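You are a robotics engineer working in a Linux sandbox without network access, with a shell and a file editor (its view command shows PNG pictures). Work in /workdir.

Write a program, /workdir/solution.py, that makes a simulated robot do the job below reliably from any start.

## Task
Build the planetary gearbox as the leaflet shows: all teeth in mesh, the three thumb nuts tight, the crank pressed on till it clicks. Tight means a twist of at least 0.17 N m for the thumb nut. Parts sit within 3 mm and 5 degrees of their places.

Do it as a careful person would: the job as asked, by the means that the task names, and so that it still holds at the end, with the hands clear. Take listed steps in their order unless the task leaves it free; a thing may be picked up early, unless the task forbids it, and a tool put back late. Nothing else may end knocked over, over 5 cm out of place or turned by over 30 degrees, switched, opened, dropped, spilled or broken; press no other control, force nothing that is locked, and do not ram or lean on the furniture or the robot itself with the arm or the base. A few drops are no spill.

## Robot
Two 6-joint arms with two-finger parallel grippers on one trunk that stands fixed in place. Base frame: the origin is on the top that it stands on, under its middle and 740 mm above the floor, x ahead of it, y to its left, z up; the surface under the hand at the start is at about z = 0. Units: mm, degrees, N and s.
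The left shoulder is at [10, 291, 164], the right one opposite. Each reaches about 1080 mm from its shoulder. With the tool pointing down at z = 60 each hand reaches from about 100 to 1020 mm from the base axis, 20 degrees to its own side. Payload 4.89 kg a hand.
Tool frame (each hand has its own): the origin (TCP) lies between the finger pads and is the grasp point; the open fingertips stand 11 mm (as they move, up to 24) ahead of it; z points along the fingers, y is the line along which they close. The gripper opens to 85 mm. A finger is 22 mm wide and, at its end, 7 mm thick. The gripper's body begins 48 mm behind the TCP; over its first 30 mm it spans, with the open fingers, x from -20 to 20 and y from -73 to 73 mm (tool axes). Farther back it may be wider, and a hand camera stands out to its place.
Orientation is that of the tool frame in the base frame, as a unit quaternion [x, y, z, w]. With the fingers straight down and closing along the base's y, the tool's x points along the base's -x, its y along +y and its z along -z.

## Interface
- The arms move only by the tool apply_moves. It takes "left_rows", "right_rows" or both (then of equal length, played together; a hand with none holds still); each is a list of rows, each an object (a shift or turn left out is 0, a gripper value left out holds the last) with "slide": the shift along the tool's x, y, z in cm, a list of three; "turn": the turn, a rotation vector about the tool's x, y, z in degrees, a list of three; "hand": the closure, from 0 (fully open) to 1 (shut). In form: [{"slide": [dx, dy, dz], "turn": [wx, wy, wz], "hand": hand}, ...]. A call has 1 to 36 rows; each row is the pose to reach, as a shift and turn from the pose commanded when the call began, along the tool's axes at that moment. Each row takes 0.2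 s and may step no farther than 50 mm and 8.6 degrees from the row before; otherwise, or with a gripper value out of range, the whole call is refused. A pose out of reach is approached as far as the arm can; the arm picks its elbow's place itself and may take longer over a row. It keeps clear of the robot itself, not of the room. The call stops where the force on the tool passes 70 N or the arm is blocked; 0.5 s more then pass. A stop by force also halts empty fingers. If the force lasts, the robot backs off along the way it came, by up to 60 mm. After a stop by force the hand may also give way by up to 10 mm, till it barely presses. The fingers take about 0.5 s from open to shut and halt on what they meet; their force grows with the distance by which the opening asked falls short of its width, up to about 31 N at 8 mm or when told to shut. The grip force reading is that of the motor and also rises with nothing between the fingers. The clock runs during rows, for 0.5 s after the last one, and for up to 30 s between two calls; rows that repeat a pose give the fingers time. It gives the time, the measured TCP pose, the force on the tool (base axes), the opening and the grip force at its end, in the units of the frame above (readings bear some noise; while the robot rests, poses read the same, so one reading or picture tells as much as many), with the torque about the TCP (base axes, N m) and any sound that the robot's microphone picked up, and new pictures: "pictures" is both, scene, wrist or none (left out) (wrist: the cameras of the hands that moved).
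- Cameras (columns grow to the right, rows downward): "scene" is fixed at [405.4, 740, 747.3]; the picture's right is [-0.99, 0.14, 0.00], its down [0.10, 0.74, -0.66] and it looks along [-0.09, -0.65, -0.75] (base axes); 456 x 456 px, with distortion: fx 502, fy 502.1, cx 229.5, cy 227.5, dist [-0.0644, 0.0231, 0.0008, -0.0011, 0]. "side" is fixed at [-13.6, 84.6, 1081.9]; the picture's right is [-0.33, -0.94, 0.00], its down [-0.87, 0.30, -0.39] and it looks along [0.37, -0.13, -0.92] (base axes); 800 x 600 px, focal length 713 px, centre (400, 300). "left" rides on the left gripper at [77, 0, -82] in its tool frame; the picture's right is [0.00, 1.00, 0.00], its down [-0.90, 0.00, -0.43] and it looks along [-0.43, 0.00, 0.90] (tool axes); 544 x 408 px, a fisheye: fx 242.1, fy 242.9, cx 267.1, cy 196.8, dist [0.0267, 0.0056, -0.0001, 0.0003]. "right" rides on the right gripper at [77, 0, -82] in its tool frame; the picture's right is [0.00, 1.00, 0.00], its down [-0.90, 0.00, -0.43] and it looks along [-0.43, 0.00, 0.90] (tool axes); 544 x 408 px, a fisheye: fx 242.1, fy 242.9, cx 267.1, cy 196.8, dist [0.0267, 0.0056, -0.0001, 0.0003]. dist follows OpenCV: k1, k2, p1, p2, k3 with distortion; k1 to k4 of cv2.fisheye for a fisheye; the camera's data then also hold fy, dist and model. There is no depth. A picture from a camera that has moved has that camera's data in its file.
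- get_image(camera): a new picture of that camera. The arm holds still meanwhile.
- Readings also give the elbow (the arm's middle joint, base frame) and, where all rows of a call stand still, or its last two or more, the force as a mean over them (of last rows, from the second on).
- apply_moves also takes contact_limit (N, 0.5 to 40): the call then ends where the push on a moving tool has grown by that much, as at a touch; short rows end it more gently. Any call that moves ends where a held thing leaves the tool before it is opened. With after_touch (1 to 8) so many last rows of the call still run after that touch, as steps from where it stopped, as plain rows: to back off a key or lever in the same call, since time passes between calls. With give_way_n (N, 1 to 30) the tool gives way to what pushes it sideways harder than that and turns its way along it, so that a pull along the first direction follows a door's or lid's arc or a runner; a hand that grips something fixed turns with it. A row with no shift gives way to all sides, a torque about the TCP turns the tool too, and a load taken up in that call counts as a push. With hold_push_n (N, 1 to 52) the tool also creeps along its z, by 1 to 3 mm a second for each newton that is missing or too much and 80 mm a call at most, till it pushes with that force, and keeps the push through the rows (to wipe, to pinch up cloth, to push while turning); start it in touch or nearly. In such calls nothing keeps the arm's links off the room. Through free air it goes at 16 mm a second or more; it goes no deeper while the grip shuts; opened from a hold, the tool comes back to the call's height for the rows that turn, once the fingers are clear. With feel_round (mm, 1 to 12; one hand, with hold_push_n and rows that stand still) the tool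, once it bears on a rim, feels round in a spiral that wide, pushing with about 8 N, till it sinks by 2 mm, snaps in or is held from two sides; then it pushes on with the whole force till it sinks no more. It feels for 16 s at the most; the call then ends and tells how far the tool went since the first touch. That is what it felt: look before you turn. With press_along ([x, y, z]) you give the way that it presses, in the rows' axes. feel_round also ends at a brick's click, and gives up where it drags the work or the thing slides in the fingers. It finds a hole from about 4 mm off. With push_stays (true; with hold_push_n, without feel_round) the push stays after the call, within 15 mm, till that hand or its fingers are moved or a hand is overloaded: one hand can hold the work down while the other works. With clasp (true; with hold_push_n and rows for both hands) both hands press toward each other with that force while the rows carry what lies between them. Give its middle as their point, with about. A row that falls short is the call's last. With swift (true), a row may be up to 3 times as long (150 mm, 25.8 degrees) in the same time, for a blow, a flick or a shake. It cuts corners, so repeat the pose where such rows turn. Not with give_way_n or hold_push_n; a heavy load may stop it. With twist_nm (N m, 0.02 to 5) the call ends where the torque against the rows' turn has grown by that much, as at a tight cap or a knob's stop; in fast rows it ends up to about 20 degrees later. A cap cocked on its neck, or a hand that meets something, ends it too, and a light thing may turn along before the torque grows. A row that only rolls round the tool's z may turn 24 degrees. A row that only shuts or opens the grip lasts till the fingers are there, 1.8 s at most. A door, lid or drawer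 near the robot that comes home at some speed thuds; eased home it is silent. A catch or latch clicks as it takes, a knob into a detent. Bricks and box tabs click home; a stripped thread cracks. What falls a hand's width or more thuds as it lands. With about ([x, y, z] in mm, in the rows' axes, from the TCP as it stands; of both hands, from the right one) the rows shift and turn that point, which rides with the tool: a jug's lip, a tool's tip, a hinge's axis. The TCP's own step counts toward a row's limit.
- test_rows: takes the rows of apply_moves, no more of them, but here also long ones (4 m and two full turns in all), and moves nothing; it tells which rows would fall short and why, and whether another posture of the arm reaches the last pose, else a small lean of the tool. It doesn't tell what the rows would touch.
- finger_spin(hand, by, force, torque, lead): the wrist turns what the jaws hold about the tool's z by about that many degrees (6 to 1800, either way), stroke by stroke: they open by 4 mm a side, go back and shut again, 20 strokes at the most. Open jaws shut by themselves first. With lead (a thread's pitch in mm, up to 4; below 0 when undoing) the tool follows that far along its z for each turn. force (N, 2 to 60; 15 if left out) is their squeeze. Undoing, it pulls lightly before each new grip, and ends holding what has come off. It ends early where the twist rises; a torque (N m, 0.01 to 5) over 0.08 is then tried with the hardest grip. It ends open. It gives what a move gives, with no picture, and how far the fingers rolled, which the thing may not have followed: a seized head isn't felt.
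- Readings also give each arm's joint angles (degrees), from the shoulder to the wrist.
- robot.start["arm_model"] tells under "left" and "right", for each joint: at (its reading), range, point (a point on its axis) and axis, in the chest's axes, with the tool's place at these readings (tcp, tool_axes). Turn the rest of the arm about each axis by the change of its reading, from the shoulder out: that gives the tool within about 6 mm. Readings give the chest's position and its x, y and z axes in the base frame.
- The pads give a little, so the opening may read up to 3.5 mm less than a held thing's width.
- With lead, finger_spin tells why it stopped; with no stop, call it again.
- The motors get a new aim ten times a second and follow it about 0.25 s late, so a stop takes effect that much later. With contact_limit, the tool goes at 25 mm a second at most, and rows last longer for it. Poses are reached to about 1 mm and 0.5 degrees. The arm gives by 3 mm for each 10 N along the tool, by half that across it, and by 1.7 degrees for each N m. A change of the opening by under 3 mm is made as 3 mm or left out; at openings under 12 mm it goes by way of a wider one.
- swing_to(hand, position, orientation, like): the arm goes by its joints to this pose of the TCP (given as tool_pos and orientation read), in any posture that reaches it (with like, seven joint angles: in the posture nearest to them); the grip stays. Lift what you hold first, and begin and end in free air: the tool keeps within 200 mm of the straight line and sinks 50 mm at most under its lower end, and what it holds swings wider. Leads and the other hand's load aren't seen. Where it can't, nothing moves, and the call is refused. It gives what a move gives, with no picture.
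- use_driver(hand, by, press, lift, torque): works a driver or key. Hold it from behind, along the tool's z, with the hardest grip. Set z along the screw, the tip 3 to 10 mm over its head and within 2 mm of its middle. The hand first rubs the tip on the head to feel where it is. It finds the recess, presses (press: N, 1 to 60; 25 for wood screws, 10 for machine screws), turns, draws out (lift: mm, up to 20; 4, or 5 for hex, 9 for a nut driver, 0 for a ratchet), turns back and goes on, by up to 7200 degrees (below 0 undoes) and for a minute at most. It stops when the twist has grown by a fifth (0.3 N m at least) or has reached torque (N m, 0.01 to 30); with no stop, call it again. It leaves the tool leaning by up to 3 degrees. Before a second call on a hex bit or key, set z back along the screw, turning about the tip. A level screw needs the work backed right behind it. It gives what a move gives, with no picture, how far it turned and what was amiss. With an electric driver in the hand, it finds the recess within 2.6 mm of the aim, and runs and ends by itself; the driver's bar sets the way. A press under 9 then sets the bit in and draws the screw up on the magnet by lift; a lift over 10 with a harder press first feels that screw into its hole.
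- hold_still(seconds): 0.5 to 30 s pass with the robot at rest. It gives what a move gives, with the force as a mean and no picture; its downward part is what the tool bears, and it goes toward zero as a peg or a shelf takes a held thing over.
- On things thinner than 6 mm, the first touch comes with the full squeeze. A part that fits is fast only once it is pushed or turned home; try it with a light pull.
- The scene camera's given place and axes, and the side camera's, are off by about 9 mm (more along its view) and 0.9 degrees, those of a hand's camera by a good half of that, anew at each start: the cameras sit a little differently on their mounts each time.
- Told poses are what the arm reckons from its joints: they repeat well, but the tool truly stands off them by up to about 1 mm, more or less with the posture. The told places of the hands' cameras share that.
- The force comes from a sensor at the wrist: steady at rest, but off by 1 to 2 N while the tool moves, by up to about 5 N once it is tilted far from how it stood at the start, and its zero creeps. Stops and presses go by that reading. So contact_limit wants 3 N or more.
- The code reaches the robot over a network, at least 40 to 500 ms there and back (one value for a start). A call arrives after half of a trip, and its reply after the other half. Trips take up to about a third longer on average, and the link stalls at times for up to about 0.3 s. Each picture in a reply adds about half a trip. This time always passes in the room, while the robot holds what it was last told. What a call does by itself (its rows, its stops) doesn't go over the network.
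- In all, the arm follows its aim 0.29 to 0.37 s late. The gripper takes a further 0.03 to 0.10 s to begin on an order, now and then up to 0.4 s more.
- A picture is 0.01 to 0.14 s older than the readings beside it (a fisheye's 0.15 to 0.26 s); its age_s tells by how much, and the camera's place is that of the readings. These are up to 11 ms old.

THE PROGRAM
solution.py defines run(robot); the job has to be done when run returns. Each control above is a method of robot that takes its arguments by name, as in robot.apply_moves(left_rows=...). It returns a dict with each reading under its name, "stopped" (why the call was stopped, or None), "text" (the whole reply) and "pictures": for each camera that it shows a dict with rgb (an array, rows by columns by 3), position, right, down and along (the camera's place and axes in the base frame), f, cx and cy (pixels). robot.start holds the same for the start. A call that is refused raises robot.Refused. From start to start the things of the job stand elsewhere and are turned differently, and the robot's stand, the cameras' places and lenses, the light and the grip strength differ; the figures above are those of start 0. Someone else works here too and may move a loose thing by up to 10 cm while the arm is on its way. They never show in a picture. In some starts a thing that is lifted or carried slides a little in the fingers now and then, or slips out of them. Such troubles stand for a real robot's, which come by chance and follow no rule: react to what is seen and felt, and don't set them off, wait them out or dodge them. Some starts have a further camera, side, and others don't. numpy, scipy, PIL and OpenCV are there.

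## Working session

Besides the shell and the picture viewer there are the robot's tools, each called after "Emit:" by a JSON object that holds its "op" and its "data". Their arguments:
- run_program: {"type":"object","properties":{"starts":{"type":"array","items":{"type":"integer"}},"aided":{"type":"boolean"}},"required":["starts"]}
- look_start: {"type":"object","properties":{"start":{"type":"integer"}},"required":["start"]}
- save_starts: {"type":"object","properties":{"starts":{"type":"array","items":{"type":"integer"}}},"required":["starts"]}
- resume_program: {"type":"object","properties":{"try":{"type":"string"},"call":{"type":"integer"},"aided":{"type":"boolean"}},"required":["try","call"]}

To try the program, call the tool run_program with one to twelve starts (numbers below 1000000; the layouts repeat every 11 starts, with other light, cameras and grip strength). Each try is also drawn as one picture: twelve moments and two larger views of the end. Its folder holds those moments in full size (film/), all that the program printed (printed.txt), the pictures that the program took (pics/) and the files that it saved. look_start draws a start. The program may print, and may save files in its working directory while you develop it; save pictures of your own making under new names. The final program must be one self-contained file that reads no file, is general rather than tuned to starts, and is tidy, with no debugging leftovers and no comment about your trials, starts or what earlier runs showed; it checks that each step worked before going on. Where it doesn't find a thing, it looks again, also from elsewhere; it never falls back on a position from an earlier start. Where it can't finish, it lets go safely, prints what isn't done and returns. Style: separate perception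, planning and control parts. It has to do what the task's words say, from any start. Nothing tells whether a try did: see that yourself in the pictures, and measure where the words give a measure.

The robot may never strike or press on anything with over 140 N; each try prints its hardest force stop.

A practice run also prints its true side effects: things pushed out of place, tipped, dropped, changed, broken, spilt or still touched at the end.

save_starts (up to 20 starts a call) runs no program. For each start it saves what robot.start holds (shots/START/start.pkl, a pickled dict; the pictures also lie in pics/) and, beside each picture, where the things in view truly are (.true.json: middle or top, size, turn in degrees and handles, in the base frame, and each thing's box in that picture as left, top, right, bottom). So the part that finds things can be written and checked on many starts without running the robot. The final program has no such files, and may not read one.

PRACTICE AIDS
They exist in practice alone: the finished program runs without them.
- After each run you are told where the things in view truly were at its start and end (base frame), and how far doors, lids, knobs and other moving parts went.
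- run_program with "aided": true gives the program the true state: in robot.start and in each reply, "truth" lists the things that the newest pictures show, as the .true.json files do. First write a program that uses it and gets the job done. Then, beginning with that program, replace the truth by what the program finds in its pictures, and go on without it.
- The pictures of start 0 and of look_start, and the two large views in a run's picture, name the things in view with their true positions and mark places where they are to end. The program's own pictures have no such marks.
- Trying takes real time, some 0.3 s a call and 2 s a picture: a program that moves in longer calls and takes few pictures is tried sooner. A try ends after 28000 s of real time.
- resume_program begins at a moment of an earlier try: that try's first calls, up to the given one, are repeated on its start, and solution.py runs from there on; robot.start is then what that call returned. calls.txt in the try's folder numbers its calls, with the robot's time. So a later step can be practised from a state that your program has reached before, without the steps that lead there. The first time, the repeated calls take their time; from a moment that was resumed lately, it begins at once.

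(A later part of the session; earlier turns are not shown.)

```bash
cd /workdir && sed -n 420,813p dev/src/c_perception.py
```

```text
               key=lambda fit: fit.support)


def locate_again(part, view, others):
    """Fit of a part that should lie about as its pose says."""
    fits = [] if part.standing else [fit_lying(part.kind, part.pose, [view], 3.0, 5.0, others)]
    if part.standing or part.kind is CRANK:
        fits.append(locate(part.kind, part.centre, [view], 15.0, others))
    return max(fits, key=lambda fit: fit.support)


def orientations(kind):
    """Turns that lie about 20 degrees apart and cover all the ways in which the part may point."""
    for tip in np.arange(0.0, 101.0 if kind.reversible else 181.0, 20.0):
        for yaw in np.linspace(0.0, 360.0, int(17.5 * np.sin(np.radians(tip))) + 1, endpoint=False):
            for spin in np.arange(0.0, max(kind.period, 1), 20.0):
                yield upright(0, 0, 0, yaw) @ pose(turn=(tip, 0, 0)) @ upright(0, 0, 0, spin)


def leaning_fits(kind, near, views, others):
    """Fits of a part that may be turned in any way, as when it has fallen on other things."""
    guesses = [pose(near) @ turn @ pose(-kind.solid.middle) for turn in orientations(kind)]
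    matches = sorted((match_views(kind, guess, views, 8.0 + kind.solid.radius / 4) for guess in guesses),
                     key=lambda match: -match[0])
    unlike = []
    for _, guess in matches:
        if len(unlike) < 7 and sum(guess[:3, 2] @ other[:3, 2] > 0.9 for other in unlike) < 2:
            unlike.append(guess)
    for guess in unlike:
        for step in (8.0, 8.0, 4.0, 4.0, 2.0):
            turns = step * np.vstack([np.zeros(3), guess[:3, :3].T, -guess[:3, :3].T])
            guess = max((match_views(kind, turned_about(guess, Thing(kind, guess).centre, turn), views, 4.0) for turn in turns),
                        key=lambda match: match[0])[1]
        fit = refine([kind], guess, views, (4, 4, 4, 8, 8, 8), others, (4, 3, 2, 2))
        if kind.period == 0:
            fit.pose = fit.pose @ upright(0, 0, 0, bearing(fit.pose[2, :2]) - 90.0)
        yield fit


def locate_anywhere(kind, near, views, others):
    """Best fit of a part that may lie in any way, on the table or on the other things; the views know of those.
    None if no such part is there."""
    fits = [fit for way in [np.eye(4), *fallen_poses(kind)]
            for fit in lying_fits(kind, way, near, views, 18.0 + 0.7 * kind.solid.radius, others)]
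    lying, surfaces = len(fits), KDTree(np.vstack([thing.points for thing in others]))
    if surfaces.query(near)[0] < kind.solid.radius + 10.0:
        for fit in leaning_fits(kind, near, views, others):
            points = Thing(kind, fit.pose).points
            if surfaces.query(points)[0].min() < 4.0 and points[:, 2].min() > -2.0:
                fits.append(fit)
    scores = np.array([agreement(Thing(kind, fit.pose), views) for fit in fits])
    merits = scores / max(scores.max(), 1.0) + [0.5 * fit.support for fit in fits] + 0.06 * (np.arange(len(fits)) < lying)
    note('candidates', [(int(i < lying), Thing(kind, fits[i].pose).centre.round().tolist(), round(tilt_of(fits[i].pose)), round(scores[i]), round(fits[i].support, 2)) for i in np.argsort(-merits)[:4]])
    best = merits.argmax()
    return fits[best] if fits[best].support > 0.4 and scores[best] > 0.5 * kind.area[0] else None


def strange_spots(kind, views, points):
    """Those of the points at which most speaks for an unknown part of this kind, the likeliest first."""
    votes = []
    for view in views:
        blur = 0.5 * kind.solid.radius * view.focal[0] / view.eye[2]
        votes.append(sample(cv2.GaussianBlur(np.maximum(view.evidence(kind.colour), 0.0), (0, 0), blur), view.project(points)))
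    votes = np.sqrt(np.sort(votes, 0)[-3:]).mean(0)
    for _ in range(3):
        best = votes.argmax()
        note('spot', points[best], round(votes[best], 2))
        if votes[best] > 0.2:
            yield points[best]
        votes[np.linalg.norm(points - points[best], axis=1) < 20.0 + kind.solid.radius] = 0.0


def locate_in_hand(kind, start, view, others):
    """Fit, in the tool's frame, of a held part. It can slide along the pads and swing between them."""
    others = [Thing(other.kind, inverse(view.tool) @ other.pose) for other in others]
    return refine([kind], start, [view.from_tool()], (3, 0.7, 3, 0.7, 5, 1.5), others, (10, 5, 3, 2))


def seen_apart(kind, first, second, view):
    """How far apart two poses of a held part lie across the line of sight; along it, one picture tells little."""
    view, points = view.from_tool(), [Thing(kind, frame).points for frame in (first, second)]
    pixels = np.linalg.norm(view.project(points[0]) - view.project(points[1]), axis=1).mean()
    return pixels / view.pixels_per_mm(points[0].mean(0))


def best_turn(things, centre, views):
    """The turn about an upright axis, of a third of a circle at most, that best lays the things on their colours."""
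    def overlap(turn):
        frame = turned_about(np.eye(4), centre, turn * UP)
        return sum(sample(view.likeness(thing.kind.colour) * view.free, view.project(transform(frame, thing.points))).sum()
                   for thing in things for view in views)

    return max(np.arange(-60.0, 60.0, 1.5), key=overlap)


def borne_out(thing, view, others):
    """The points on a thing's edges at which the view shows an edge."""
    edges = find_edges(thing, view, 3, others)
    return transform(thing.pose, edges.points[np.abs(edges.misfit(inverse(view.camera) @ thing.pose)) < 1.3])


def shaft_faces(sun, eye, rays):
    """Numbers the faces that the rays meet at the end of the sun's shaft: three of the square, the shoulder under it,
    the gap round that, and the bridge."""
    to_square = inverse(sun @ upright(0, 0, SQUARE_FOOT, 45.0))
    eye, rays = transform(to_square, eye), rays @ to_square[:3, :3].T
    corner = np.array([SQUARE_HALF_SIDE, SQUARE_HALF_SIDE, SUN.solid.high[2] - SQUARE_FOOT])
    near, far = box_crossing(eye, rays, corner * (-1, -1, 0), corner)
    on_square = (np.abs(eye + near[:, None] * rays) - corner).argmax(1)
    radii = np.linalg.norm(eye - eye[2] / rays[:, 2:] * rays, axis=1)
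    return np.where(near < far, on_square, 3 + np.digitize(radii, (8.3, 9.9)))


def locate_square(sun, views):
    """The sun's teeth look the same after a turn by one tooth. Its true turn is the one at which the faces at the end
    of its shaft part the pictures into the evenest patches."""
    def unevenness(faces, colours):
        means = np.array([np.bincount(faces, channel) for channel in colours.T]) / np.maximum(np.bincount(faces), 1)
        return np.log(((colours - means.T[faces]) ** 2).sum())

    middle, turns = transform(sun, (SQUARE_FOOT + 5.5) * UP), np.arange(-45.0, 45.0, 3.0)
    disc, shifts = (pixel_grid((-size,) * 2, (size + 0.1,) * 2, 0.5).reshape(-1, 2) for size in (9.0, 1.0))
    costs = 0.005 * np.abs(wrap(turns, TOOTH_PITCH))
    for view in views:
        pixels = view.project(middle) + disc[np.linalg.norm(disc, axis=1) < 9.0] * view.pixels_per_mm(middle)
        rays, colours = view.rays(pixels), sample(view.image, pixels)
        costs += [min(unevenness(shaft_faces(sun @ upright(*shift, 0, turn), view.eye, rays), colours) for shift in shifts)
                  for turn in turns]
    note('square', turns[costs.argmin()], round(costs[np.abs(wrap(turns - turns[costs.argmin()], 90)) > 15].min() - costs.min(), 2))
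    return sun @ upright(0, 0, 0, turns[costs.argmin()])


def locate_studs(plate, views, others=()):
    """The base's pose, given where its plate is: tries every turn and fits the best one."""
    turns = np.arange(-60.0, 60.0, 1.0)
    axis = (STUD_PLACES[:, None] + np.linspace(40.0, 56.0, 6)[:, None] * UP).reshape(-1, 3)
    points = np.array([transform(plate @ upright(0, 0, 0, turn), axis) for turn in turns])
    score = sum(sample(view.likeness('steel') * view.free, view.project(points)).sum(1) for view in views)
    best = turns[ndimage.gaussian_filter1d(score, 1.0, mode='wrap').argmax()]
    return refine([BASE, STUDS], plate @ upright(0, 0, 0, best), views, (5, 5, 0.8, 0.01, 0.01, 5), others, (4, 3, 2))


# ---- Searching the table -----------------------------------------------------------------------------

@dataclass
class Sighting:
    place: np.ndarray
    weight: float
    view: View


def in_sight(eye, point, balls):
    """Whether the line from the eye to the point passes clear of all the balls."""
    ray = np.asarray(point) - eye
    share = np.clip((balls[:, :3] - eye) @ ray / (ray @ ray), 0.0, 1.0)
    return bool(np.all(np.linalg.norm(eye + share[:, None] * ray - balls[:, :3], axis=1) > balls[:, 3]))


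def sightings(kind, view):
    """Patches of the part's colour and size that have bare table round them."""
    mask = ((view.likeness(kind.colour) > 0.5) & (view.free > 0)).astype(np.uint8)
    count, labels, stats, centres = cv2.connectedComponentsWithStats(cv2.morphologyEx(mask, cv2.MORPH_CLOSE, np.ones((3, 3))))
    for label in np.flatnonzero(stats[1:, cv2.CC_STAT_AREA] > 15) + 1:
        place = view.on_level(centres[label], kind.solid.middle[2])
        scale = view.pixels_per_mm(place)
        steepness = unit(view.eye - place)[2]
        area = stats[label, cv2.CC_STAT_AREA] / scale ** 2
        if steepness < 0.55 or not kind.area[0] * steepness < area < kind.area[1]:
            continue
        distance = cv2.distanceTransform((labels != label).astype(np.uint8), cv2.DIST_L2, 3)
        margin = (distance > 2.5) & (distance < 4.5 + 5.0 * scale)
        bare = (view.likeness('table') * view.free)[margin].mean()
        darkness = np.median(view.value[labels == label]) / max(np.median(view.value[margin]), 0.1)
        if bare > 0.6 and (kind.colour != 'black' or darkness < 0.6) and in_sight(view.eye, place, view.screens):
            weight = view.likeness(kind.colour)[labels == label].mean() * bare ** 2 * scale * steepness
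            yield Sighting(place, weight * min(1.0, area / (1.5 * kind.area[0])), view)


def grouped(found, radius=30.0):
    """Sightings of the same place, with the best sighting and the best group first."""
    groups = []
    for sighting in sorted(found, key=lambda sighting: -sighting.weight):
        group = next((group for group in groups if flat_distance(group[0].place, sighting.place) < radius), None)
        groups.append([sighting]) if group is None else group.append(sighting)
    return sorted(groups, key=lambda group: -sum(sighting.weight for sighting in group))


def leaflet_points(across, up):
    """Points on the leaflet's face in its own frame; `up` runs from 0 at its lower edge to 1 at its top."""
    across, up = np.broadcast_arrays(across, up)
    return np.stack([up * LEAFLET_DEPTH, across, up * LEAFLET_HEIGHT], -1)


def locate_leaflet(views):
    """The pose at which the leaflet's lower and side edges best part paper from what is round it."""
    cell, ups = 4.0, np.array([0.0, 0.12, 0.24, 0.36, 0.48])
    xs, ys = np.arange(200.0, 1000.0, cell), np.arange(-700.0, 700.0, cell)
    maps = []
    for up in ups:
        points = np.stack(np.broadcast_arrays(xs[:, None], ys, up * LEAFLET_HEIGHT), -1)
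        total, weight = 0.0, 0.05
        for view in views:
            pixels = view.project(points)
            trust = sample(view.free, pixels) * (300.0 / np.linalg.norm(points - view.eye, axis=-1)) ** 3
            total, weight = total + trust * sample(view.likeness('paper'), pixels), weight + trust
        maps.append(total / weight)
    half = LEAFLET_WIDTH / 2
    edge = [(0, (0, y), (1, 0)) for y in np.linspace(-half + 10, half - 10, 12)]
    edge += [(k, (ups[k] * LEAFLET_DEPTH + 8, side * half), (0, -side)) for k in range(len(ups)) for side in (-1, 1)]

    def contrast(turn):
        total = 0.0
        for level, point, inward in edge:
            inner, outer = (transform(upright(0, 0, 0, turn), (*np.add(point, depth * np.array(inward)), 0))[:2] / cell
                            for depth in (5.0, -5.0))
            inside, outside = (np.roll(maps[level], -np.round(shift).astype(int), (0, 1)) for shift in (inner, outer))
            total = total + np.clip(inside - outside, -0.2, 0.3) + 0.1 * inside
        return total

    turns = np.arange(-25.0, 25.1, 1.0)
    scores = np.array([contrast(turn) for turn in turns])[:, :-40, 70:-70]
    turn, row, column = np.unravel_index(scores.argmax(), scores.shape)
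    return Fit(upright(xs[row], ys[column + 70], 0, turns[turn]), float(scores.max()) / (0.4 * len(edge)), len(edge))


def leaflet_balls(leaflet):
    """The leaflet's face and the foot behind it."""
    across = np.linspace(-LEAFLET_WIDTH / 2, LEAFLET_WIDTH / 2, 30)[:, None]
    face = leaflet_points(across, np.linspace(0.0, 1.0, 22))
    foot = leaflet_points(across, np.linspace(0.0, LEAFLET_FOOT / LEAFLET_DEPTH, 12)) * (1, 1, 0)
    return balls_at(transform(leaflet, np.concatenate([face, foot], 1)), 11.0)


class Scene:
    """What is known of where the things are."""

    def __init__(self, leaflet):
        self.leaflet = leaflet_balls(leaflet)
        self.base = None
        self.parts = []

    def loose(self, kind):
        return [part for part in self.parts if part.kind is kind and not part.mounted]

    def mounted(self, kind=None):
        return [part for part in self.parts if part.mounted and kind in (None, part.kind)]

    def gearbox(self):
        return [Thing(BASE, self.base), Thing(STUDS, self.base), *self.mounted()] if self.base is not None else []

    def things(self):
        return self.gearbox() + [part for part in self.parts if not part.mounted]

    def without(self, part):
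        return [thing for thing in self.things() if thing is not part]

    def _move_gearbox(self, start, end):
        """Moves the base and all that is mounted in the way that takes one pose to another."""
        motion = end @ inverse(start)
        self.base = levelled(motion @ self.base, 0.0)
        for part in self.mounted():
            part.pose = levelled(motion @ part.pose, part.pose[2, 3])

    def _turn_carrier(self, carrier, end):
        """Gives the carrier a new pose; the planets go with it and roll in the ring."""
        turn = wrap(yaw_of(end) - yaw_of(carrier.pose))
        for planet in self.mounted(PLANET):
            planet.pose = upright(*(end @ inverse(carrier.pose) @ planet.pose)[:3, 3], yaw_of(planet.pose) - 2.0 * turn)
        carrier.pose = end

    def _count_teeth(self, views, held, most):
        """The ring's teeth look the same after a turn by one of them. Turns the gearbox by that number of teeth,
        up to `most` either way, at which the lugs and what sits on them fit best."""
        ring = self.mounted(RING)[0]

        def merit(teeth):
            turn = turned_about(np.eye(4), ring.pose[:3, 3], teeth * RING_PITCH * UP)
            things = [Thing(part.kind, turn @ part.pose) for part in self.mounted() if part.kind in (RING, BRIDGE, NUT)]
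            points = np.vstack([borne_out(thing, view, [other for other in things if other is not thing] + held)
                                for thing in things for view in views])
            return (np.linalg.norm(points[:, :2] - ring.pose[:2, 3], axis=1) > STUD_CIRCLE - 5.0).sum() + 25 * (teeth == 0)

        merits = {teeth: merit(teeth) for teeth in range(-most, most + 1)}
        note('   teeth', [int(m) for m in merits.values()])
        self._move_gearbox(ring.pose, ring.pose @ upright(0, 0, 0, RING_PITCH * max(merits, key=merits.get)))

    def track(self, views, load=None):
        """Follows the gearbox, which slides easily on the table, and the parts that can turn in it. Returns
        whether the views show them near where they were."""
        held = [Thing(load.kind, view.tool @ load.pose) for view in views if load]

        def fitted(kinds, start, shift, turn, reaches):
            others = [part for part in self.mounted() if part.kind not in kinds] + held
            fit = refine(kinds, start, views, (shift, shift, 0.5, 0.01, 0.01, turn), others, reaches)
            note('   ', kinds[0].name, show(fit.pose), round(fit.support, 2), fit.count, 'moved', (fit.pose - start)[:3, 3])
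            return levelled(fit.pose, start[2, 3]) if fit.support > 0.5 and fit.count > 40 else None

        wide, narrow = (10, 5, 3, 2), (4, 3, 2)
        if not self.mounted():
            placed = fitted([BASE, STUDS], self.base, 10.0, 0.01, wide)
            if placed is None or flat_distance(placed[:3, 3], self.base[:3, 3]) > 3.0:
                return False
            self.base = placed
        for ring in self.mounted(RING):
            placed = fitted([RING], ring.pose, 10.0, 5.0, wide)
            if placed is None:
                return False
            self._move_gearbox(ring.pose, placed)
            self._count_teeth(views, held, 2)
            if not self.mounted(SPACER):        # the studs have a little play in the ring
                placed = fitted([BASE, STUDS], at_height(ring.pose, 0.0), 0.3, 0.1, narrow)
                self.base = at_height(ring.pose, 0.0) if placed is None else placed
        for carrier in self.mounted(CARRIER) if load and load.kind in (PLANET, SUN) else []:
            placed = fitted([CARRIER], carrier.pose, 1.0, 4.0, (6, 3, 2))
            if placed is None:
                return load.kind is SUN
            self._turn_carrier(carrier, placed)
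        for sun in [] if self.mounted(BRIDGE) else self.mounted(SUN):
            placed = fitted([SUN], sun.pose, 1.0, 4.0, narrow)
            sun.pose = sun.pose if placed is None else placed
        return True

    def find_gearbox(self, view):
        """Looks for the gearbox in a wide circle round where it was, and for how it and its carrier are turned."""
        if not self.mounted():
            plate = locate(BASE, self.base[:3, 3], [view], 130.0)
            note('find base', show(plate.pose), plate.support)
            if plate.support > 0.4:
                self.base = upright(*plate.pose[:2, 3], 0.0, yaw_of(self.base))
            return
        ring = self.mounted(RING)[0]
        found = match_silhouette(RING, ring.pose, view, 130.0)[1]
        for _ in range(2):
            self._move_gearbox(ring.pose, found)
            turn = best_turn(self.mounted(RING) + self.mounted(BRIDGE) + self.mounted(NUT), ring.pose[:3, 3], [view])
            self._move_gearbox(ring.pose, ring.pose @ upright(0, 0, 0, turn))
            found = match_silhouette(RING, ring.pose, view, 8.0)[1]
        fit = refine([RING], found, [view], (5, 5, 0.5, 0.01, 0.01, 5), [part for part in self.mounted() if part is not ring])
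        note('ring', show(found), show(fit.pose), fit.support, fit.count)
        self._move_gearbox(ring.pose, levelled(fit.pose, ring.pose[2, 3]))
        self._count_teeth([view], [], 6)
        for carrier in self.mounted(CARRIER):
            turn = best_turn([carrier, *self.mounted(PLANET)], ring.pose[:3, 3], [view])
            self._turn_carrier(carrier, carrier.pose @ upright(0, 0, 0, turn))
        note('find gearbox', show(ring.pose), [show(c.pose) for c in self.mounted(CARRIER)])

    def find(self, kind, views):
        """Groups of sightings of this kind of part on the open table, the surest first."""
        others = [thing for thing in self.things() if thing.kind is not kind or thing.mounted]
        taken = np.vstack([thing.points[:, :2] for thing in others] + [self.leaflet[:, :2]])
        found = [sighting for view in views for sighting in sightings(kind, view)
                 if sighting.place[0] > 10.0 and in_sight(view.eye, sighting.place, self.leaflet)
                 and np.linalg.norm(taken - sighting.place[:2], axis=1).min() > 11.0]
        return [group for group in grouped(found) if sum(sighting.weight for sighting in group) > 0.45]

    def missing(self, kind):
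        return kind.count - len(self.mounted(kind)) - len(self.loose(kind))

    def known_to(self, views):
        """The views, told of all the things whose places are known."""
        return [view.knowing(self.things(), self.leaflet) for view in views]

    def hiding_places(self):
        """Points over the table and over the gearbox where a lost part's middle may be."""
        table = np.array(list(itertools.product(np.arange(0.0, 700.0, 5.0), np.arange(-650.0, 650.0, 5.0), [10.0])))
        near = table[np.linalg.norm(table[:, :2] - self.base[:2, 3], axis=1) < 110.0]
        return np.vstack([table] + [near + rise * UP for rise in np.arange(6.0, 75.0, 6.0)])

    def update(self, views, doubtful=True):
        """Notes the loose parts that the views show, and forgets those whose places they show to be bare."""
        for kind in LOOSE_KINDS:
            unseen = self.loose(kind)
            for group in self.find(kind, views)[:kind.count - len(self.mounted(kind))]:
                part = min(unseen, key=lambda part: flat_distance(part.centre, group[0].place), default=None)
                if part is not None and flat_distance(part.centre, group[0].place) < 14.0:
                    unseen.remove(part)
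                    continue
                fit = locate(kind, group[0].place, [group[0].view])
                note('new', kind.name, show(fit.pose), round(fit.support, 2), self.missing(kind))
                if self.missing(kind) > 0 or (fit.support > 0.6 and all(
                        flat_distance(part.centre, Thing(kind, fit.pose).centre) > 10.0 for part in self.loose(kind))):
                    self.parts.append(Thing(kind, fit.pose, doubtful=doubtful))
            for part in unseen:
                if any(self._bare(part, view) for view in views):
                    note('gone', kind.name, show(part.pose))
                    self.parts.remove(part)

    def _bare(self, part, view):
        """Whether the view shows the part's place from near by, with nothing of its colour there."""
        pixels = view.project(part.points)
        return bool(view.sees(part.points).all() and view.pixels_per_mm(part.centre) > 0.55
                    and in_sight(view.eye, part.centre, np.vstack([view.screens, self.leaflet]))
                    and sample(view.likeness(part.kind.colour), pixels).mean() < 0.1
                    and sample(view.likeness('table'), pixels).mean() > 0.8)
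```

```bash
cd /workdir && cat dev/src/d_planning.py
```

```text
# ======================================================================================================
# Planning
# ======================================================================================================

class Chain:
    """Kinematics of one arm with its elbow up. The left arm is the mirror image of the right one."""

    def __init__(self, model, chest):
        points, axes = np.array(model['point']) + chest, np.array(model['axis'])
        self.side = float(np.sign(points[0, 1]))
        self.mirror = np.diag([1.0, -self.side, 1.0, 1.0])
        self.foot = points[0]
        self.upper, self.fore = (np.linalg.norm(np.cross(points[b] - points[a], axes[1])) for a, b in ((1, 3), (3, 4)))
        self.offset = abs((points[5] - points[0]) @ axes[1])
        self.wrist = abs((points[6] - points[5]) @ axes[5])
        self.hand = abs((np.array(model['tcp']) + chest - points[5]) @ axes[6])
        self.limits = np.delete(np.array(model['range'], float), 2, 0) + (1.5, -1.5)
        self.limits[4] = 25.0, 155.0        # away from the wrist's singular postures

    def _frames(self, joints):
        steps = [pose(transform(self.mirror, self.foot), (0, 0, joints[0])),
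                 pose((0, self.offset, 0), (0, joints[1], 0)),
                 pose((0, 0, self.upper), (0, joints[2], 0)),
                 pose((0, 0, self.fore), (0, -joints[3], 0)),
                 pose((self.wrist, 0, 0), (90.0 - joints[4], 0, 0)),
                 pose((0, 0, -self.hand), (0, 180, 0)) @ pose(turn=(0, 0, joints[5]))]
        return [self.mirror @ frame @ self.mirror for frame in itertools.accumulate(steps, np.matmul)]

    def tool(self, joints):
        return self._frames(joints)[-1]

    def joints(self, tool):
        """Joint angles that give this tool pose, or None."""
        tool = self.mirror @ tool @ self.mirror
        along = tool[:3, 2]
        wrist = tool[:3, 3] - self.hand * along - transform(self.mirror, self.foot)
        radius = np.hypot(wrist[0], wrist[1])
        if radius < self.offset + 10.0:
            return None
        swing = bearing(wrist) - np.degrees(np.arcsin(self.offset / radius))
        ahead, across = heading(swing), heading(swing + 90.0)
        link = unit(np.cross(along, across))
        out, up = (wrist - self.wrist * link) @ ahead, (wrist - self.wrist * link)[2]
        cosine = (out ** 2 + up ** 2 - self.upper ** 2 - self.fore ** 2) / (2 * self.upper * self.fore)
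        if abs(cosine) > 0.97:
            return None
        elbow = np.arccos(cosine)
        shoulder = np.arctan2(out, up) - np.arctan2(self.fore * np.sin(elbow), self.upper + self.fore * cosine)
        joints = np.degrees([0.0, shoulder, elbow, shoulder + elbow + np.arctan2(link[2], link @ ahead),
                             np.arccos(along @ across), np.arctan2(link @ tool[:3, 1], -link @ tool[:3, 0])])
        joints[0], joints[3] = wrap(swing), wrap(joints[3] - 100.0) + 100.0
        return joints if np.all((self.limits[:, 0] < joints) & (joints < self.limits[:, 1])) else None

    def balls(self, joints):
        """The links as balls: those from the pedestal to the elbow, and those from there to the wrist."""
        turret, upper, fore, first, second, _ = self._frames(joints)
        inward = -self.side
        near = [beads(turret, (0, 0, 30 - self.foot[2]), (0, 0, 40 - self.foot[2]), 76),
                beads(turret, (0, 0, -70), (0, 0, 15), 60), beads(turret, (0, 0, 0), (0, inward * 155, 0), 60),
                beads(upper, (0, 0, 0), (0, 0, self.upper), 50), beads(fore, (0, -inward * 130, 0), (0, 15 * inward, 0), 57)]
        far = [beads(fore, (0, -inward * 127, 200), (0, -inward * 127, self.fore), 39),
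               beads(first, (0, -inward * 145, 0), (0, 0, 0), 40), beads(first, (-10, 0, 0), (self.wrist, 0, 0), 40),
               beads(second, (0, 0, 20), (0, 0, -100), 40)]
        return np.vstack(near), np.vstack(far)


# ---- Keeping clear -----------------------------------------------------------------------------------

CAMERA_AND_PLUG = np.array([((38.0, -17.0, -126.0), (100.0, 17.0, -75.0)), ((-56.0, -25.0, -122.0), (-38.0, 25.0, -77.0))])
CAMERA_PLACE = np.array([77.0, 0.0, -82.0])
TRUNK = beads(np.eye(4), (0, 0, 0), (0, 0, 350), 38)
HOVER = 45.0                # height over a grip from which the hand goes straight down
TRAVEL_HEIGHTS = (112.0, 140.0, 180.0, 250.0, 330.0)        # over any loose part, wherever it may have got to
CORNERS = np.array(list(itertools.product((0, 1), repeat=3)))


def hand_boxes(opening):
    return np.concatenate([gripper_boxes(opening), CAMERA_AND_PLUG])


def lowest(boxes, frame):
    return transform(frame, boxes[:, CORNERS, np.arange(3)])[..., 2].min()


def box_gap(boxes, frame, balls, ample=15.0):
    """Least distance between boxes given in a frame and balls, or `ample` where it is greater."""
    points, reach = frame[:3, :3].T @ (balls[:, :3] - frame[:3, 3]).T, balls[:, 3] + ample
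    low, high = boxes[:, 0, :, None], boxes[:, 1, :, None]
    near = ((points > low.min(0) - reach) & (points < high.max(0) + reach)).all(0)
    points = np.ascontiguousarray(points[:, near])
    outside = np.maximum(low - points, points - high)
    distance = np.sqrt((np.maximum(outside, 0.0) ** 2).sum(1)) + np.minimum(outside.max(1), 0.0)
    return (distance - balls[near, 3]).min(initial=ample)


def ball_gap(these, those):
    return (cdist(these[:, :3], those[:, :3]) - these[:, 3, None] - those[:, 3]).min(initial=np.inf)


def line(start, end, step=40.0, turn_step=8.0):
    """Poses from after `start` to `end` on a straight line."""
    shift, turn = end[:3, 3] - start[:3, 3], turn_of(end @ inverse(start))
    count = int(np.ceil(max(np.linalg.norm(shift) / step, np.linalg.norm(turn) / turn_step, 0.5)))
    return [shifted(turned_about(start, start[:3, 3], share * turn), share * shift)
            for share in np.arange(1, count + 1) / count]


def nearest_on_path(path, tool):
    poses = path[:1] + [step for a, b in zip(path, path[1:]) for step in line(a, b, 0.1, 0.1)]
    return min(poses, key=lambda step: np.linalg.norm((step - tool)[:3, 3]) + np.linalg.norm(turn_of(step @ inverse(tool))))


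def sweep(chain, start, end):
    """Poses from after `start` to `end`, with all joints moving evenly; None if either is out of reach."""
    first, last = chain.joints(start), chain.joints(end)
    if first is None or last is None:
        return None
    poses = [chain.tool(joints) for joints in np.linspace(first, last, 13)]
    longest = max(len(line(a, b, 3.0, 0.6)) for a, b in zip(poses, poses[1:]))
    return [chain.tool(joints) for joints in np.linspace(first, last, longest + 1)[1:]]


class Room:
    """What one arm has to keep clear of: the table, the things on it, the other arm and its own links."""

    def __init__(self, chain, things, leaflet, other_arm, dead_ends=()):
        self.chain, self.leaflet = chain, leaflet
        self.dead_ends = dead_ends      # tool poses to which no path has been found
        self.robot = np.vstack([TRUNK, other_arm])
        self.other_arm = other_arm
        self.things = np.vstack([leaflet] + [balls_at(thing.points, 1.0) for thing in things])

    def gap(self, tool, opening, load=None):
        """How far the hand and its load (a thing in the tool's frame) stay from the table and the things.
        Minus infinity where the arm cannot take the pose."""
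        joints = self.chain.joints(tool)
        if joints is None:
            return -np.inf
        (near, far), boxes = self.chain.balls(joints), hand_boxes(opening)
        robot = np.vstack([near, self.robot])
        if (ball_gap(far, near) < 45.0 or ball_gap(near, self.other_arm) < 30.0 or (far[:, 2] - far[:, 3]).min() < 20.0
                or ball_gap(far, np.vstack([self.robot, self.leaflet])) < 25.0 or box_gap(boxes, tool, robot, 25.0) < 23.0):
            return -np.inf
        gap = min(lowest(boxes, tool), box_gap(boxes, tool, self.things))
        if load is not None:
            box, frame = np.array([(load.kind.solid.low, load.kind.solid.high)]), tool @ load.pose
            gap = min(gap, lowest(box, frame), box_gap(box, frame, self.things),
                      10.0 + (cdist(transform(tool, load.points[::8]), robot[:, :3]) - robot[:, 3]).min())
        return gap

    def allows(self, tool, opening, rise=HOVER):
        """Whether the hand can come straight down to this pose from `rise` above it."""
        if any(flat_distance(tool[:3, 3], end[:3, 3]) < 8.0 and np.linalg.norm(turn_of(tool @ inverse(end))) < 20.0
               for end in self.dead_ends):
            return False
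        return all(self.gap(shifted(tool, share * rise * UP), opening) > least
                   for share, least in ((0.0, 0.4), (1.0, 6.0), (0.5, 1.0), (0.2, 0.4)))

    def allows_spin(self, tool, opening):
        """Whether the wrist can make its strokes of half a turn, clockwise from this pose."""
        poses = [tool @ pose(turn=(0, 0, turn)) for turn in np.arange(0.0, 181.0, 15.0)]
        return (all(self.gap(step, opening) > 0.4 for step in poses)
                and np.ptp([self.chain.joints(step)[5] for step in poses]) < 181.0)

    def backed_off(self, tool, radius):
        """The pose moved away from the arm's foot to at least this distance."""
        outward = (tool[:3, 3] - self.chain.foot) * (1, 1, 0)
        return shifted(tool, max(0.0, radius - np.linalg.norm(outward)) * unit(outward))

    def routes(self, start, goal, opening, load=None):
        """Clear paths from start to goal, the lowest first: up, across by the joints, and down. Next to the arm's
        own foot, the way up and down may have to slant."""
        midway = tool_down(self.chain.foot * (1, 1, 0) + (350.0, -100.0 * self.chain.side, 0.0))
        heights = (0.0, 60.0, 90.0) * (flat_distance(start[:3, 3], goal[:3, 3]) < 90.0) + TRAVEL_HEIGHTS
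        for radius, via, height in itertools.product((0.0, 270.0), ([], [midway]), heights):
            stops = [self.backed_off(at_height(stop, max(stop[2, 3], height)), radius) for stop in (start, *via, goal)]
            sweeps = [sweep(self.chain, a, b) for a, b in zip(stops, stops[1:])]
            if all(poses is not None for poses in sweeps):
                across = sum(sweeps, [])
                up, down = (line(a, b, 20.0 if radius else 40.0) if np.linalg.norm((a - b)[:3, 3]) > 0.1 else []
                            for a, b in ((start, stops[0]), (stops[-1], goal)))
                least = min(12.0, max(0.0, min(self.gap(stop, opening, load) for stop in (stops[0], stops[-1])) - 1.0))
                if (all(self.gap(tool, opening, load) > (3.0 if radius else 0.0) for tool in up + down)
                        and all(self.gap(tool, opening, load) > least for tool in across)):
                    yield up + across + down

    def viewpoints(self, point, yaw, distance, opening, load=None, slant=5.0):
        """Tool poses from which the camera sees the point from about this distance, the fittest first.
        `slant` is how far toward the fingers the line of sight should lie from the tool's z."""
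        options = itertools.product(np.arange(-180.0, 180.0, 30.0), (0.0, -20.0, -40.0, 20.0),
                                    (0.0, 12.0, 24.0, -15.0), (1.0, 1.25, 1.6))
        for turn, lean, more, farther in sorted(options, key=lambda option: np.abs(option) @ (0.01, 0.06, 0.04, 2.5)):
            angle = np.radians(slant + more)
            tool = tool_down((0, 0, 0), yaw + turn, lean)
            sight = farther * distance * tool[:3, :3] @ (-np.sin(angle), 0.0, np.cos(angle))
            tool = shifted(tool, point - sight - tool[:3, :3] @ CAMERA_PLACE)
            if slant + more < 31.0 and self.gap(tool, opening, load) > 10.0:
                screens = np.vstack([self.chain.balls(self.chain.joints(tool))[0], self.other_arm, self.leaflet])
                if in_sight(point - sight, point - 0.2 * sight, screens + (0, 0, 0, 15.0)):
                    yield tool


# ---- Grips -------------------------------------------------------------------------------------------

@dataclass
class Handle:
    """A place to grip a part: an upright line midway between the pads, and the yaws that the tool may have there."""
    place: np.ndarray
    bottom: float
    top: float
    width: float
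    yaws: tuple
    for_mounting: bool = False
    turn: tuple = (0, 0, 0)     # of the axes in which the handle is given, from the part's own

    @property
    def half_length(self):
        return (self.top - self.bottom) / 2

    def tool(self, yaw, lean=0.0):
        """The tool pose, in the part's frame, that has the handle's middle right between the fingertips."""
        middle = self.place + (self.bottom + self.half_length) * UP
        return pose(turn=self.turn) @ tool_down(middle, yaw, lean) @ pose(-fingertip_reach(self.width) * UP)


def across_faces(height, radius):
    """The handle for a part that lies on its side, with a pad on either end."""
    return Handle(np.array([0.0, height / 2, 0.0]), -radius, radius, height, (0.0, 180.0), turn=(90, 0, 0))


ALL_ROUND = tuple(np.arange(0.0, 360.0, 15.0))
CENTRE = np.zeros(3)
HANDLES = {
    RING: [Handle(57.25 * heading(stud + offset), 3.0, 20.0, 12.0, (stud + offset - 90.0, stud + offset + 90.0), True)
           for stud in STUD_ANGLES for offset in (35.0, 45.0, 55.0, 65.0, 75.0, 85.0)],
    CARRIER: [Handle(30.0 * heading(angle), 1.5, 8.0, 20.0, (angle,), True) for angle in PIN_ANGLES]
    + [Handle(30.0 * heading(angle), 1.5, 8.0, 20.0, (angle + 180.0,)) for angle in PIN_ANGLES]
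    + [Handle(place, 10.0, 27.0, 10.0, ALL_ROUND) for place in PIN_PLACES],
    PLANET: [Handle(CENTRE, 13.5, 24.0, 20.0, ALL_ROUND, True), Handle(CENTRE, 0.5, 11.5, 40.5, ALL_ROUND),
             across_faces(24.0, 9.0)],
    SUN: [Handle(CENTRE, 25.0, 41.0, 18.0, ALL_ROUND, True), Handle(CENTRE, 13.5, 29.0, 18.0, ALL_ROUND),
          Handle(CENTRE, 0.5, 11.5, 40.5, ALL_ROUND)],
    SPACER: [Handle(CENTRE, 2.0, 15.0, 15.0, ALL_ROUND, True), across_faces(15.0, 7.0)],
    BRIDGE: [Handle(CENTRE, 6.5, 14.0, 31.0, ALL_ROUND, True)]
    + [Handle(reach * heading(angle), 0.5, 5.0, 17.5, (angle, angle + 180.0)) for angle in STUD_ANGLES for reach in (35.0, 52.0)],
    NUT: [Handle(CENTRE, 3.0, 13.0, 23.5, ALL_ROUND, True), across_faces(13.0, 7.0)],
    CRANK: [Handle(CENTRE, 2.0, 12.0, 24.0, (0.0, 180.0), True), Handle(np.array([37.8, 0.0, 0.0]), 16.0, 36.0, 14.0, ALL_ROUND),
            Handle(np.array([0.0, 6.0, 0.0]), -9.0, 9.0, 12.0, (0.0, 180.0), turn=(90, 0, 0))],
}
PAD_PLACES = np.array(list(itertools.product(np.arange(-12.0, 12.1, 1.5), [0.0], np.arange(-4.0, 9.1, 1.0))))


@dataclass(eq=False)
class Grip:
    tool: np.ndarray        # in the part's frame
    width: float
    cost: float = 0.0
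    play: float = 12.0      # how much wider than the part the fingers are opened

    @property
    def opening(self):
        return self.width + self.play


def mounting_grips(kind):
    return [Grip(handle.tool(yaw) @ pose(handle.half_length * UP), handle.width)
            for handle in HANDLES[kind] if handle.for_mounting for yaw in handle.yaws]


def placings(handle, tool, frames):
    """Shifts of the tool, each with its cost, that bring enough of the handle between the pads and keep the hand off
    the table with the part in any of the frames: the best one, and the best two that reach less far down."""
    along = (inverse(tool) @ pose(turn=handle.turn))[:3, 2] * np.linspace(-1, 1, 21)[:, None] * handle.half_length
    from_tip = along - PAD_PLACES[:, None]
    covered = ((np.abs(from_tip[..., 0]) < 10.2) & (from_tip[..., 2] < -0.7)).mean(1) * 2 * handle.half_length
    heights = [lowest(hand_boxes(handle.width + 2.0), frame @ tool) + PAD_PLACES @ (frame @ tool)[2, :3] for frame in frames]
    costs = 8.0 / np.clip(covered, 0.1, 12.0) + np.abs(PAD_PLACES[:, 0]) / 12.0 + np.abs(PAD_PLACES[:, 2] - 4.0) / 40.0
    usable = (covered > 3.0) & (np.min(heights, 0) > 1.3)
    for _ in range(3):
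        if usable.any():
            best = np.where(usable, costs, np.inf).argmin()
            yield PAD_PLACES[best], costs[best]
            usable &= heights[0] > heights[0][best] + 2.0


def moving_grips(part, way):
    """Grips that fit the part and clear the table both as it lies and as it would lie in the given way."""
    own, frames = balls_at(part.kind.solid.sparse, 0.0), (part.pose, way)
    for handle in HANDLES[part.kind]:
        level = [yaw for yaw in handle.yaws if all(abs((frame @ handle.tool(yaw))[2, 1]) < 0.35 for frame in frames)]
        for yaw, lean in itertools.product(level, np.arange(-180.0, 180.0, 5.0)):
            tool = handle.tool(yaw, lean)
            ups = [(frame @ tool)[2, :3] for frame in frames]
            if all(-0.72 < up[0] < 0.87 and up[2] < 0 for up in ups):
                slant = sum((up[0] / 0.6) ** 2 + (up[0] / 0.7) ** 6 + (up[1] / 0.15) ** 2 for up in ups)
                for shift, cost in placings(handle, tool, frames):
                    if box_gap(hand_boxes(handle.width + 2.0), tool @ pose(shift), own) > 0.7:
                        yield Grip(tool @ pose(shift), handle.width, slant + cost)
                        yield Grip(tool @ pose(shift), handle.width, slant + cost + 2.0, play=5.0)


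# ---- Where the parts go ------------------------------------------------------------------------------

SEAT_HEIGHTS = {RING: 10.0, CARRIER: 10.0, PLANET: 18.0, SUN: 18.0, SPACER: 30.0, BRIDGE: 45.0, NUT: 50.0, CRANK: 59.0}


def vacant(places, parts):
    return [place for place in places if all(flat_distance(place, part.pose[:3, 3]) > 10.0 for part in parts)]


def seats(kind, scene):
    """The poses, all alike, in which the next part of this kind may sit in the gearbox."""
    base, height = scene.base, SEAT_HEIGHTS[kind]
    centre = base[:2, 3]
    if kind in (RING, CARRIER, BRIDGE):
        return [upright(*centre, height, yaw_of(base) + turn) for turn in (0.0, 120.0, 240.0)]
    turns = np.arange(0.0, 360.0, TOOTH_PITCH)
    if kind in (SPACER, NUT):
        places = vacant(transform(base, STUD_PLACES), scene.mounted(kind))
        return [upright(*place[:2], height, turn) for place in places for turn in turns]
    if kind is CRANK:
        sun = scene.mounted(SUN)[0].pose
        return [upright(*sun[:2, 3], height, yaw_of(sun) + turn) for turn in turns[::3]]
    # The ring has three times a planet's teeth and the sun as many, which sets their turns by the carrier's.
    ring, carrier = yaw_of(scene.mounted(RING)[0].pose), scene.mounted(CARRIER)[0].pose
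    orbit = yaw_of(carrier) + PIN_ANGLES[0] - ring
    if kind is SUN:
        return [upright(*centre, height, ring + TOOTH_PITCH / 2 + 4.0 * orbit + turn) for turn in turns]
    places = vacant(transform(carrier, PIN_PLACES), scene.mounted(PLANET))
    return [upright(*place[:2], height, ring - 2.0 * orbit + turn) for place in places for turn in turns]


def nearest_seat(kind, scene, frame):
    return min(seats(kind, scene), key=lambda seat: flat_distance(seat[:3, 3], frame[:3, 3])
               + abs(wrap(yaw_of(seat) - yaw_of(frame))) / 10.0)


def free_places(part, scene):
    """Points on the table before the robot with room all round for the part and the hand, the best first."""
    taken = np.vstack([thing.points[::6, :2] for thing in scene.things() if thing is not part] + [scene.leaflet[:, :2]])
    places = np.array(list(itertools.product(np.arange(160.0, 521.0, 20.0), np.arange(-440.0, 441.0, 20.0))))
    spare = cdist(places, taken).min(1) - part.kind.solid.radius
    cost = np.linalg.norm(places - part.centre[:2], axis=1) / 250.0 - np.minimum(spare, 70.0) / 25.0
    chosen = []
    for index in np.argsort(cost):
        if spare[index] > 22.0 and all(flat_distance(places[index], place) > 35.0 for place in chosen):
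            chosen.append(places[index])
    return chosen


@dataclass
class Plan:
    hand: str
    grip: Grip
    goal: np.ndarray        # the part's pose when it is let go
    mounts: bool


def strain(chain, tool):
    """How near the arm is to the ends of its range; it does not reach far over to the other arm's side."""
    joints = chain.joints(tool)
    if joints is None or tool[1, 3] * chain.side < -230.0:
        return np.inf
    return (joints[5] / 150.0) ** 4 + ((joints[2] - 120.0) / 45.0) ** 4


def seatings(kind, goals, rooms):
    """For each hand and grip, the goals into which they can set a part of this kind."""
    verdicts, found = {}, {}
    for (hand, room), grip, goal in itertools.product(rooms.items(), mounting_grips(kind), goals):
        tool = goal @ grip.tool
        posture = hand, *np.round(tool[:2, 3]), round(tool_yaw(tool)) % 360
        if posture not in verdicts:
            verdicts[posture] = (strain(room.chain, tool) < np.inf and room.allows(tool, grip.width + 7.0, 80.0)
                                 and (kind is not NUT or room.allows_spin(tool, grip.opening)))
        if verdicts[posture]:
            found.setdefault((hand, grip), []).append(goal)
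    return found


def plan_mounting(start, choices, rooms, tools):
    """The best of the seatings by which an upright part can be taken from where it stands, or None."""
    options = []
    for (hand, grip), goals in choices.items():
        chain, pick = rooms[hand].chain, start @ grip.tool
        cost = strain(chain, pick) + flat_distance(pick[:3, 3], chain.foot) / 100.0
        cost += abs(wrap(tool_yaw(pick) - tool_yaw(tools[hand]))) / 90.0 + flat_distance(pick[:3, 3], tools[hand][:3, 3]) / 400.0
        if cost < np.inf:
            costs = [strain(chain, goal @ grip.tool) + abs(wrap(yaw_of(goal) - yaw_of(start))) / 180.0
                     + flat_distance(goal[:3, 3], start[:3, 3]) / 50.0 for goal in goals]
            options.append((cost + min(costs), Plan(hand, grip, goals[int(np.argmin(costs))], True)))
    return next((plan for _, plan in sorted(options, key=lambda option: option[0])
                 if rooms[plan.hand].allows(start @ plan.grip.tool, plan.grip.opening)), None)


def moves(part, ways, places, rooms, tools):
    """Plans by which the part can be put down on the table in one of the ways; a few for each good grip."""
    options = []
    for way in ways:
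        for grip, (hand, room) in itertools.product(moving_grips(part, way), rooms.items()):
            pick = part.pose @ grip.tool
            cost = grip.cost + strain(room.chain, pick) + flat_distance(pick[:3, 3], room.chain.foot) / 150.0
            options.append((cost + abs(wrap(tool_yaw(pick) - tool_yaw(tools[hand]))) / 180.0, hand, grip, way))
    feasible = (option[1:] for option in sorted(options, key=lambda option: option[0])[:1200]
                if option[0] < np.inf and rooms[option[1]].allows(part.pose @ option[2].tool, option[2].opening))
    for hand, grip, way in itertools.islice(feasible, 8):
        room, turn = rooms[hand], tool_yaw(part.pose @ grip.tool) - tool_yaw(way @ grip.tool)
        turned = [upright(0, 0, 0, turn + more) @ way for more in (0.0, -45.0, 45.0, -90.0, 90.0, -135.0, 135.0)]
        centred = [shifted(goal, Thing(part.kind, goal).centre * (-1, -1, 0)) for goal in turned]
        goals = (shifted(goal, (*place, 0.0)) for place in places for goal in centred)
        goals = itertools.islice((goal for goal in goals if strain(room.chain, goal @ grip.tool) < 1.0), 400)
        for goal in itertools.islice((goal for goal in goals if room.allows(goal @ grip.tool, grip.width + 12.0)), 20):
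            yield Plan(hand, grip, goal, False)


def righting_ways(part):
    """Upright; and where that is more of a turn than the wrist can give, tipped by so little that the part comes to
    stand when it is let go."""
    tilt, axis = tilt_of(part.pose), unit(np.cross(part.pose[2, :3], UP))
    ways = [np.eye(4)]
    for tip in (15.0, 28.0, 45.0, 58.0) if 100.0 < tilt < 170.0 else ():
        ups = np.array([pose(turn=turn * axis)[2, :3] for turn in np.arange(0.0, tip + 12.0, 4.0)])
        if 70.0 < tilt - tip < 106.0 and np.all(np.diff(part.kind.solid.mass_heights(ups)) > 0):
            ways.append(on_table(part.kind, pose(turn=tip * axis)))
    return ways


def can_turn_on(part, rooms):
    """Whether a hand can take the part as it lies and stand it up, or at least lay it on its side."""
    ways = righting_ways(part) + [way for way in fallen_poses(part.kind) if tilt_of(way) < tilt_of(part.pose) - 30.0]
    grips = itertools.islice((grip for way in ways for grip in moving_grips(part, way)), 0, 400, 4)
    return any(strain(room.chain, part.pose @ grip.tool) < 1.0 and room.allows(part.pose @ grip.tool, grip.width + 22.0)
               for grip in grips for room in rooms.values())


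def plan_step(part, scene, rooms, tools):
    """How to mount the part, or else how to put it down so that it can be mounted, or turned further, or got at."""
    kind = part.kind
    choices = seatings(kind, seats(kind, scene), rooms)
    mounting = partial(plan_mounting, choices=choices, rooms=rooms, tools=tools)
    plan = mounting(part.pose) if part.standing else None
    if plan is not None or not choices:
        return plan
    places = free_places(part, scene)
    handy = list(itertools.islice((place for place in places
                                   if any(mounting(upright(*place, 0.0, yaw)) for yaw in (0, 90, 180, 270))), 25))
    for way in righting_ways(part):
        for plan in itertools.islice(moves(part, [way], handy, rooms, tools), 100):
            if mounting(levelled(plan.goal, 0.0)):
                return plan
    fallen = [equivalents(kind, way) for way in sorted(fallen_poses(kind), key=tilt_of) if tilt_of(way) < 170.0]
    for ways in fallen + [[on_table(kind, part.pose)]]:
        plans = list(itertools.islice(moves(part, ways, places, rooms, tools), 20))
        plan = next((plan for plan in plans if can_turn_on(Thing(kind, plan.goal), rooms)), None)
        if plan is not None:
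            return plan
    return plans[0] if plans else None
```

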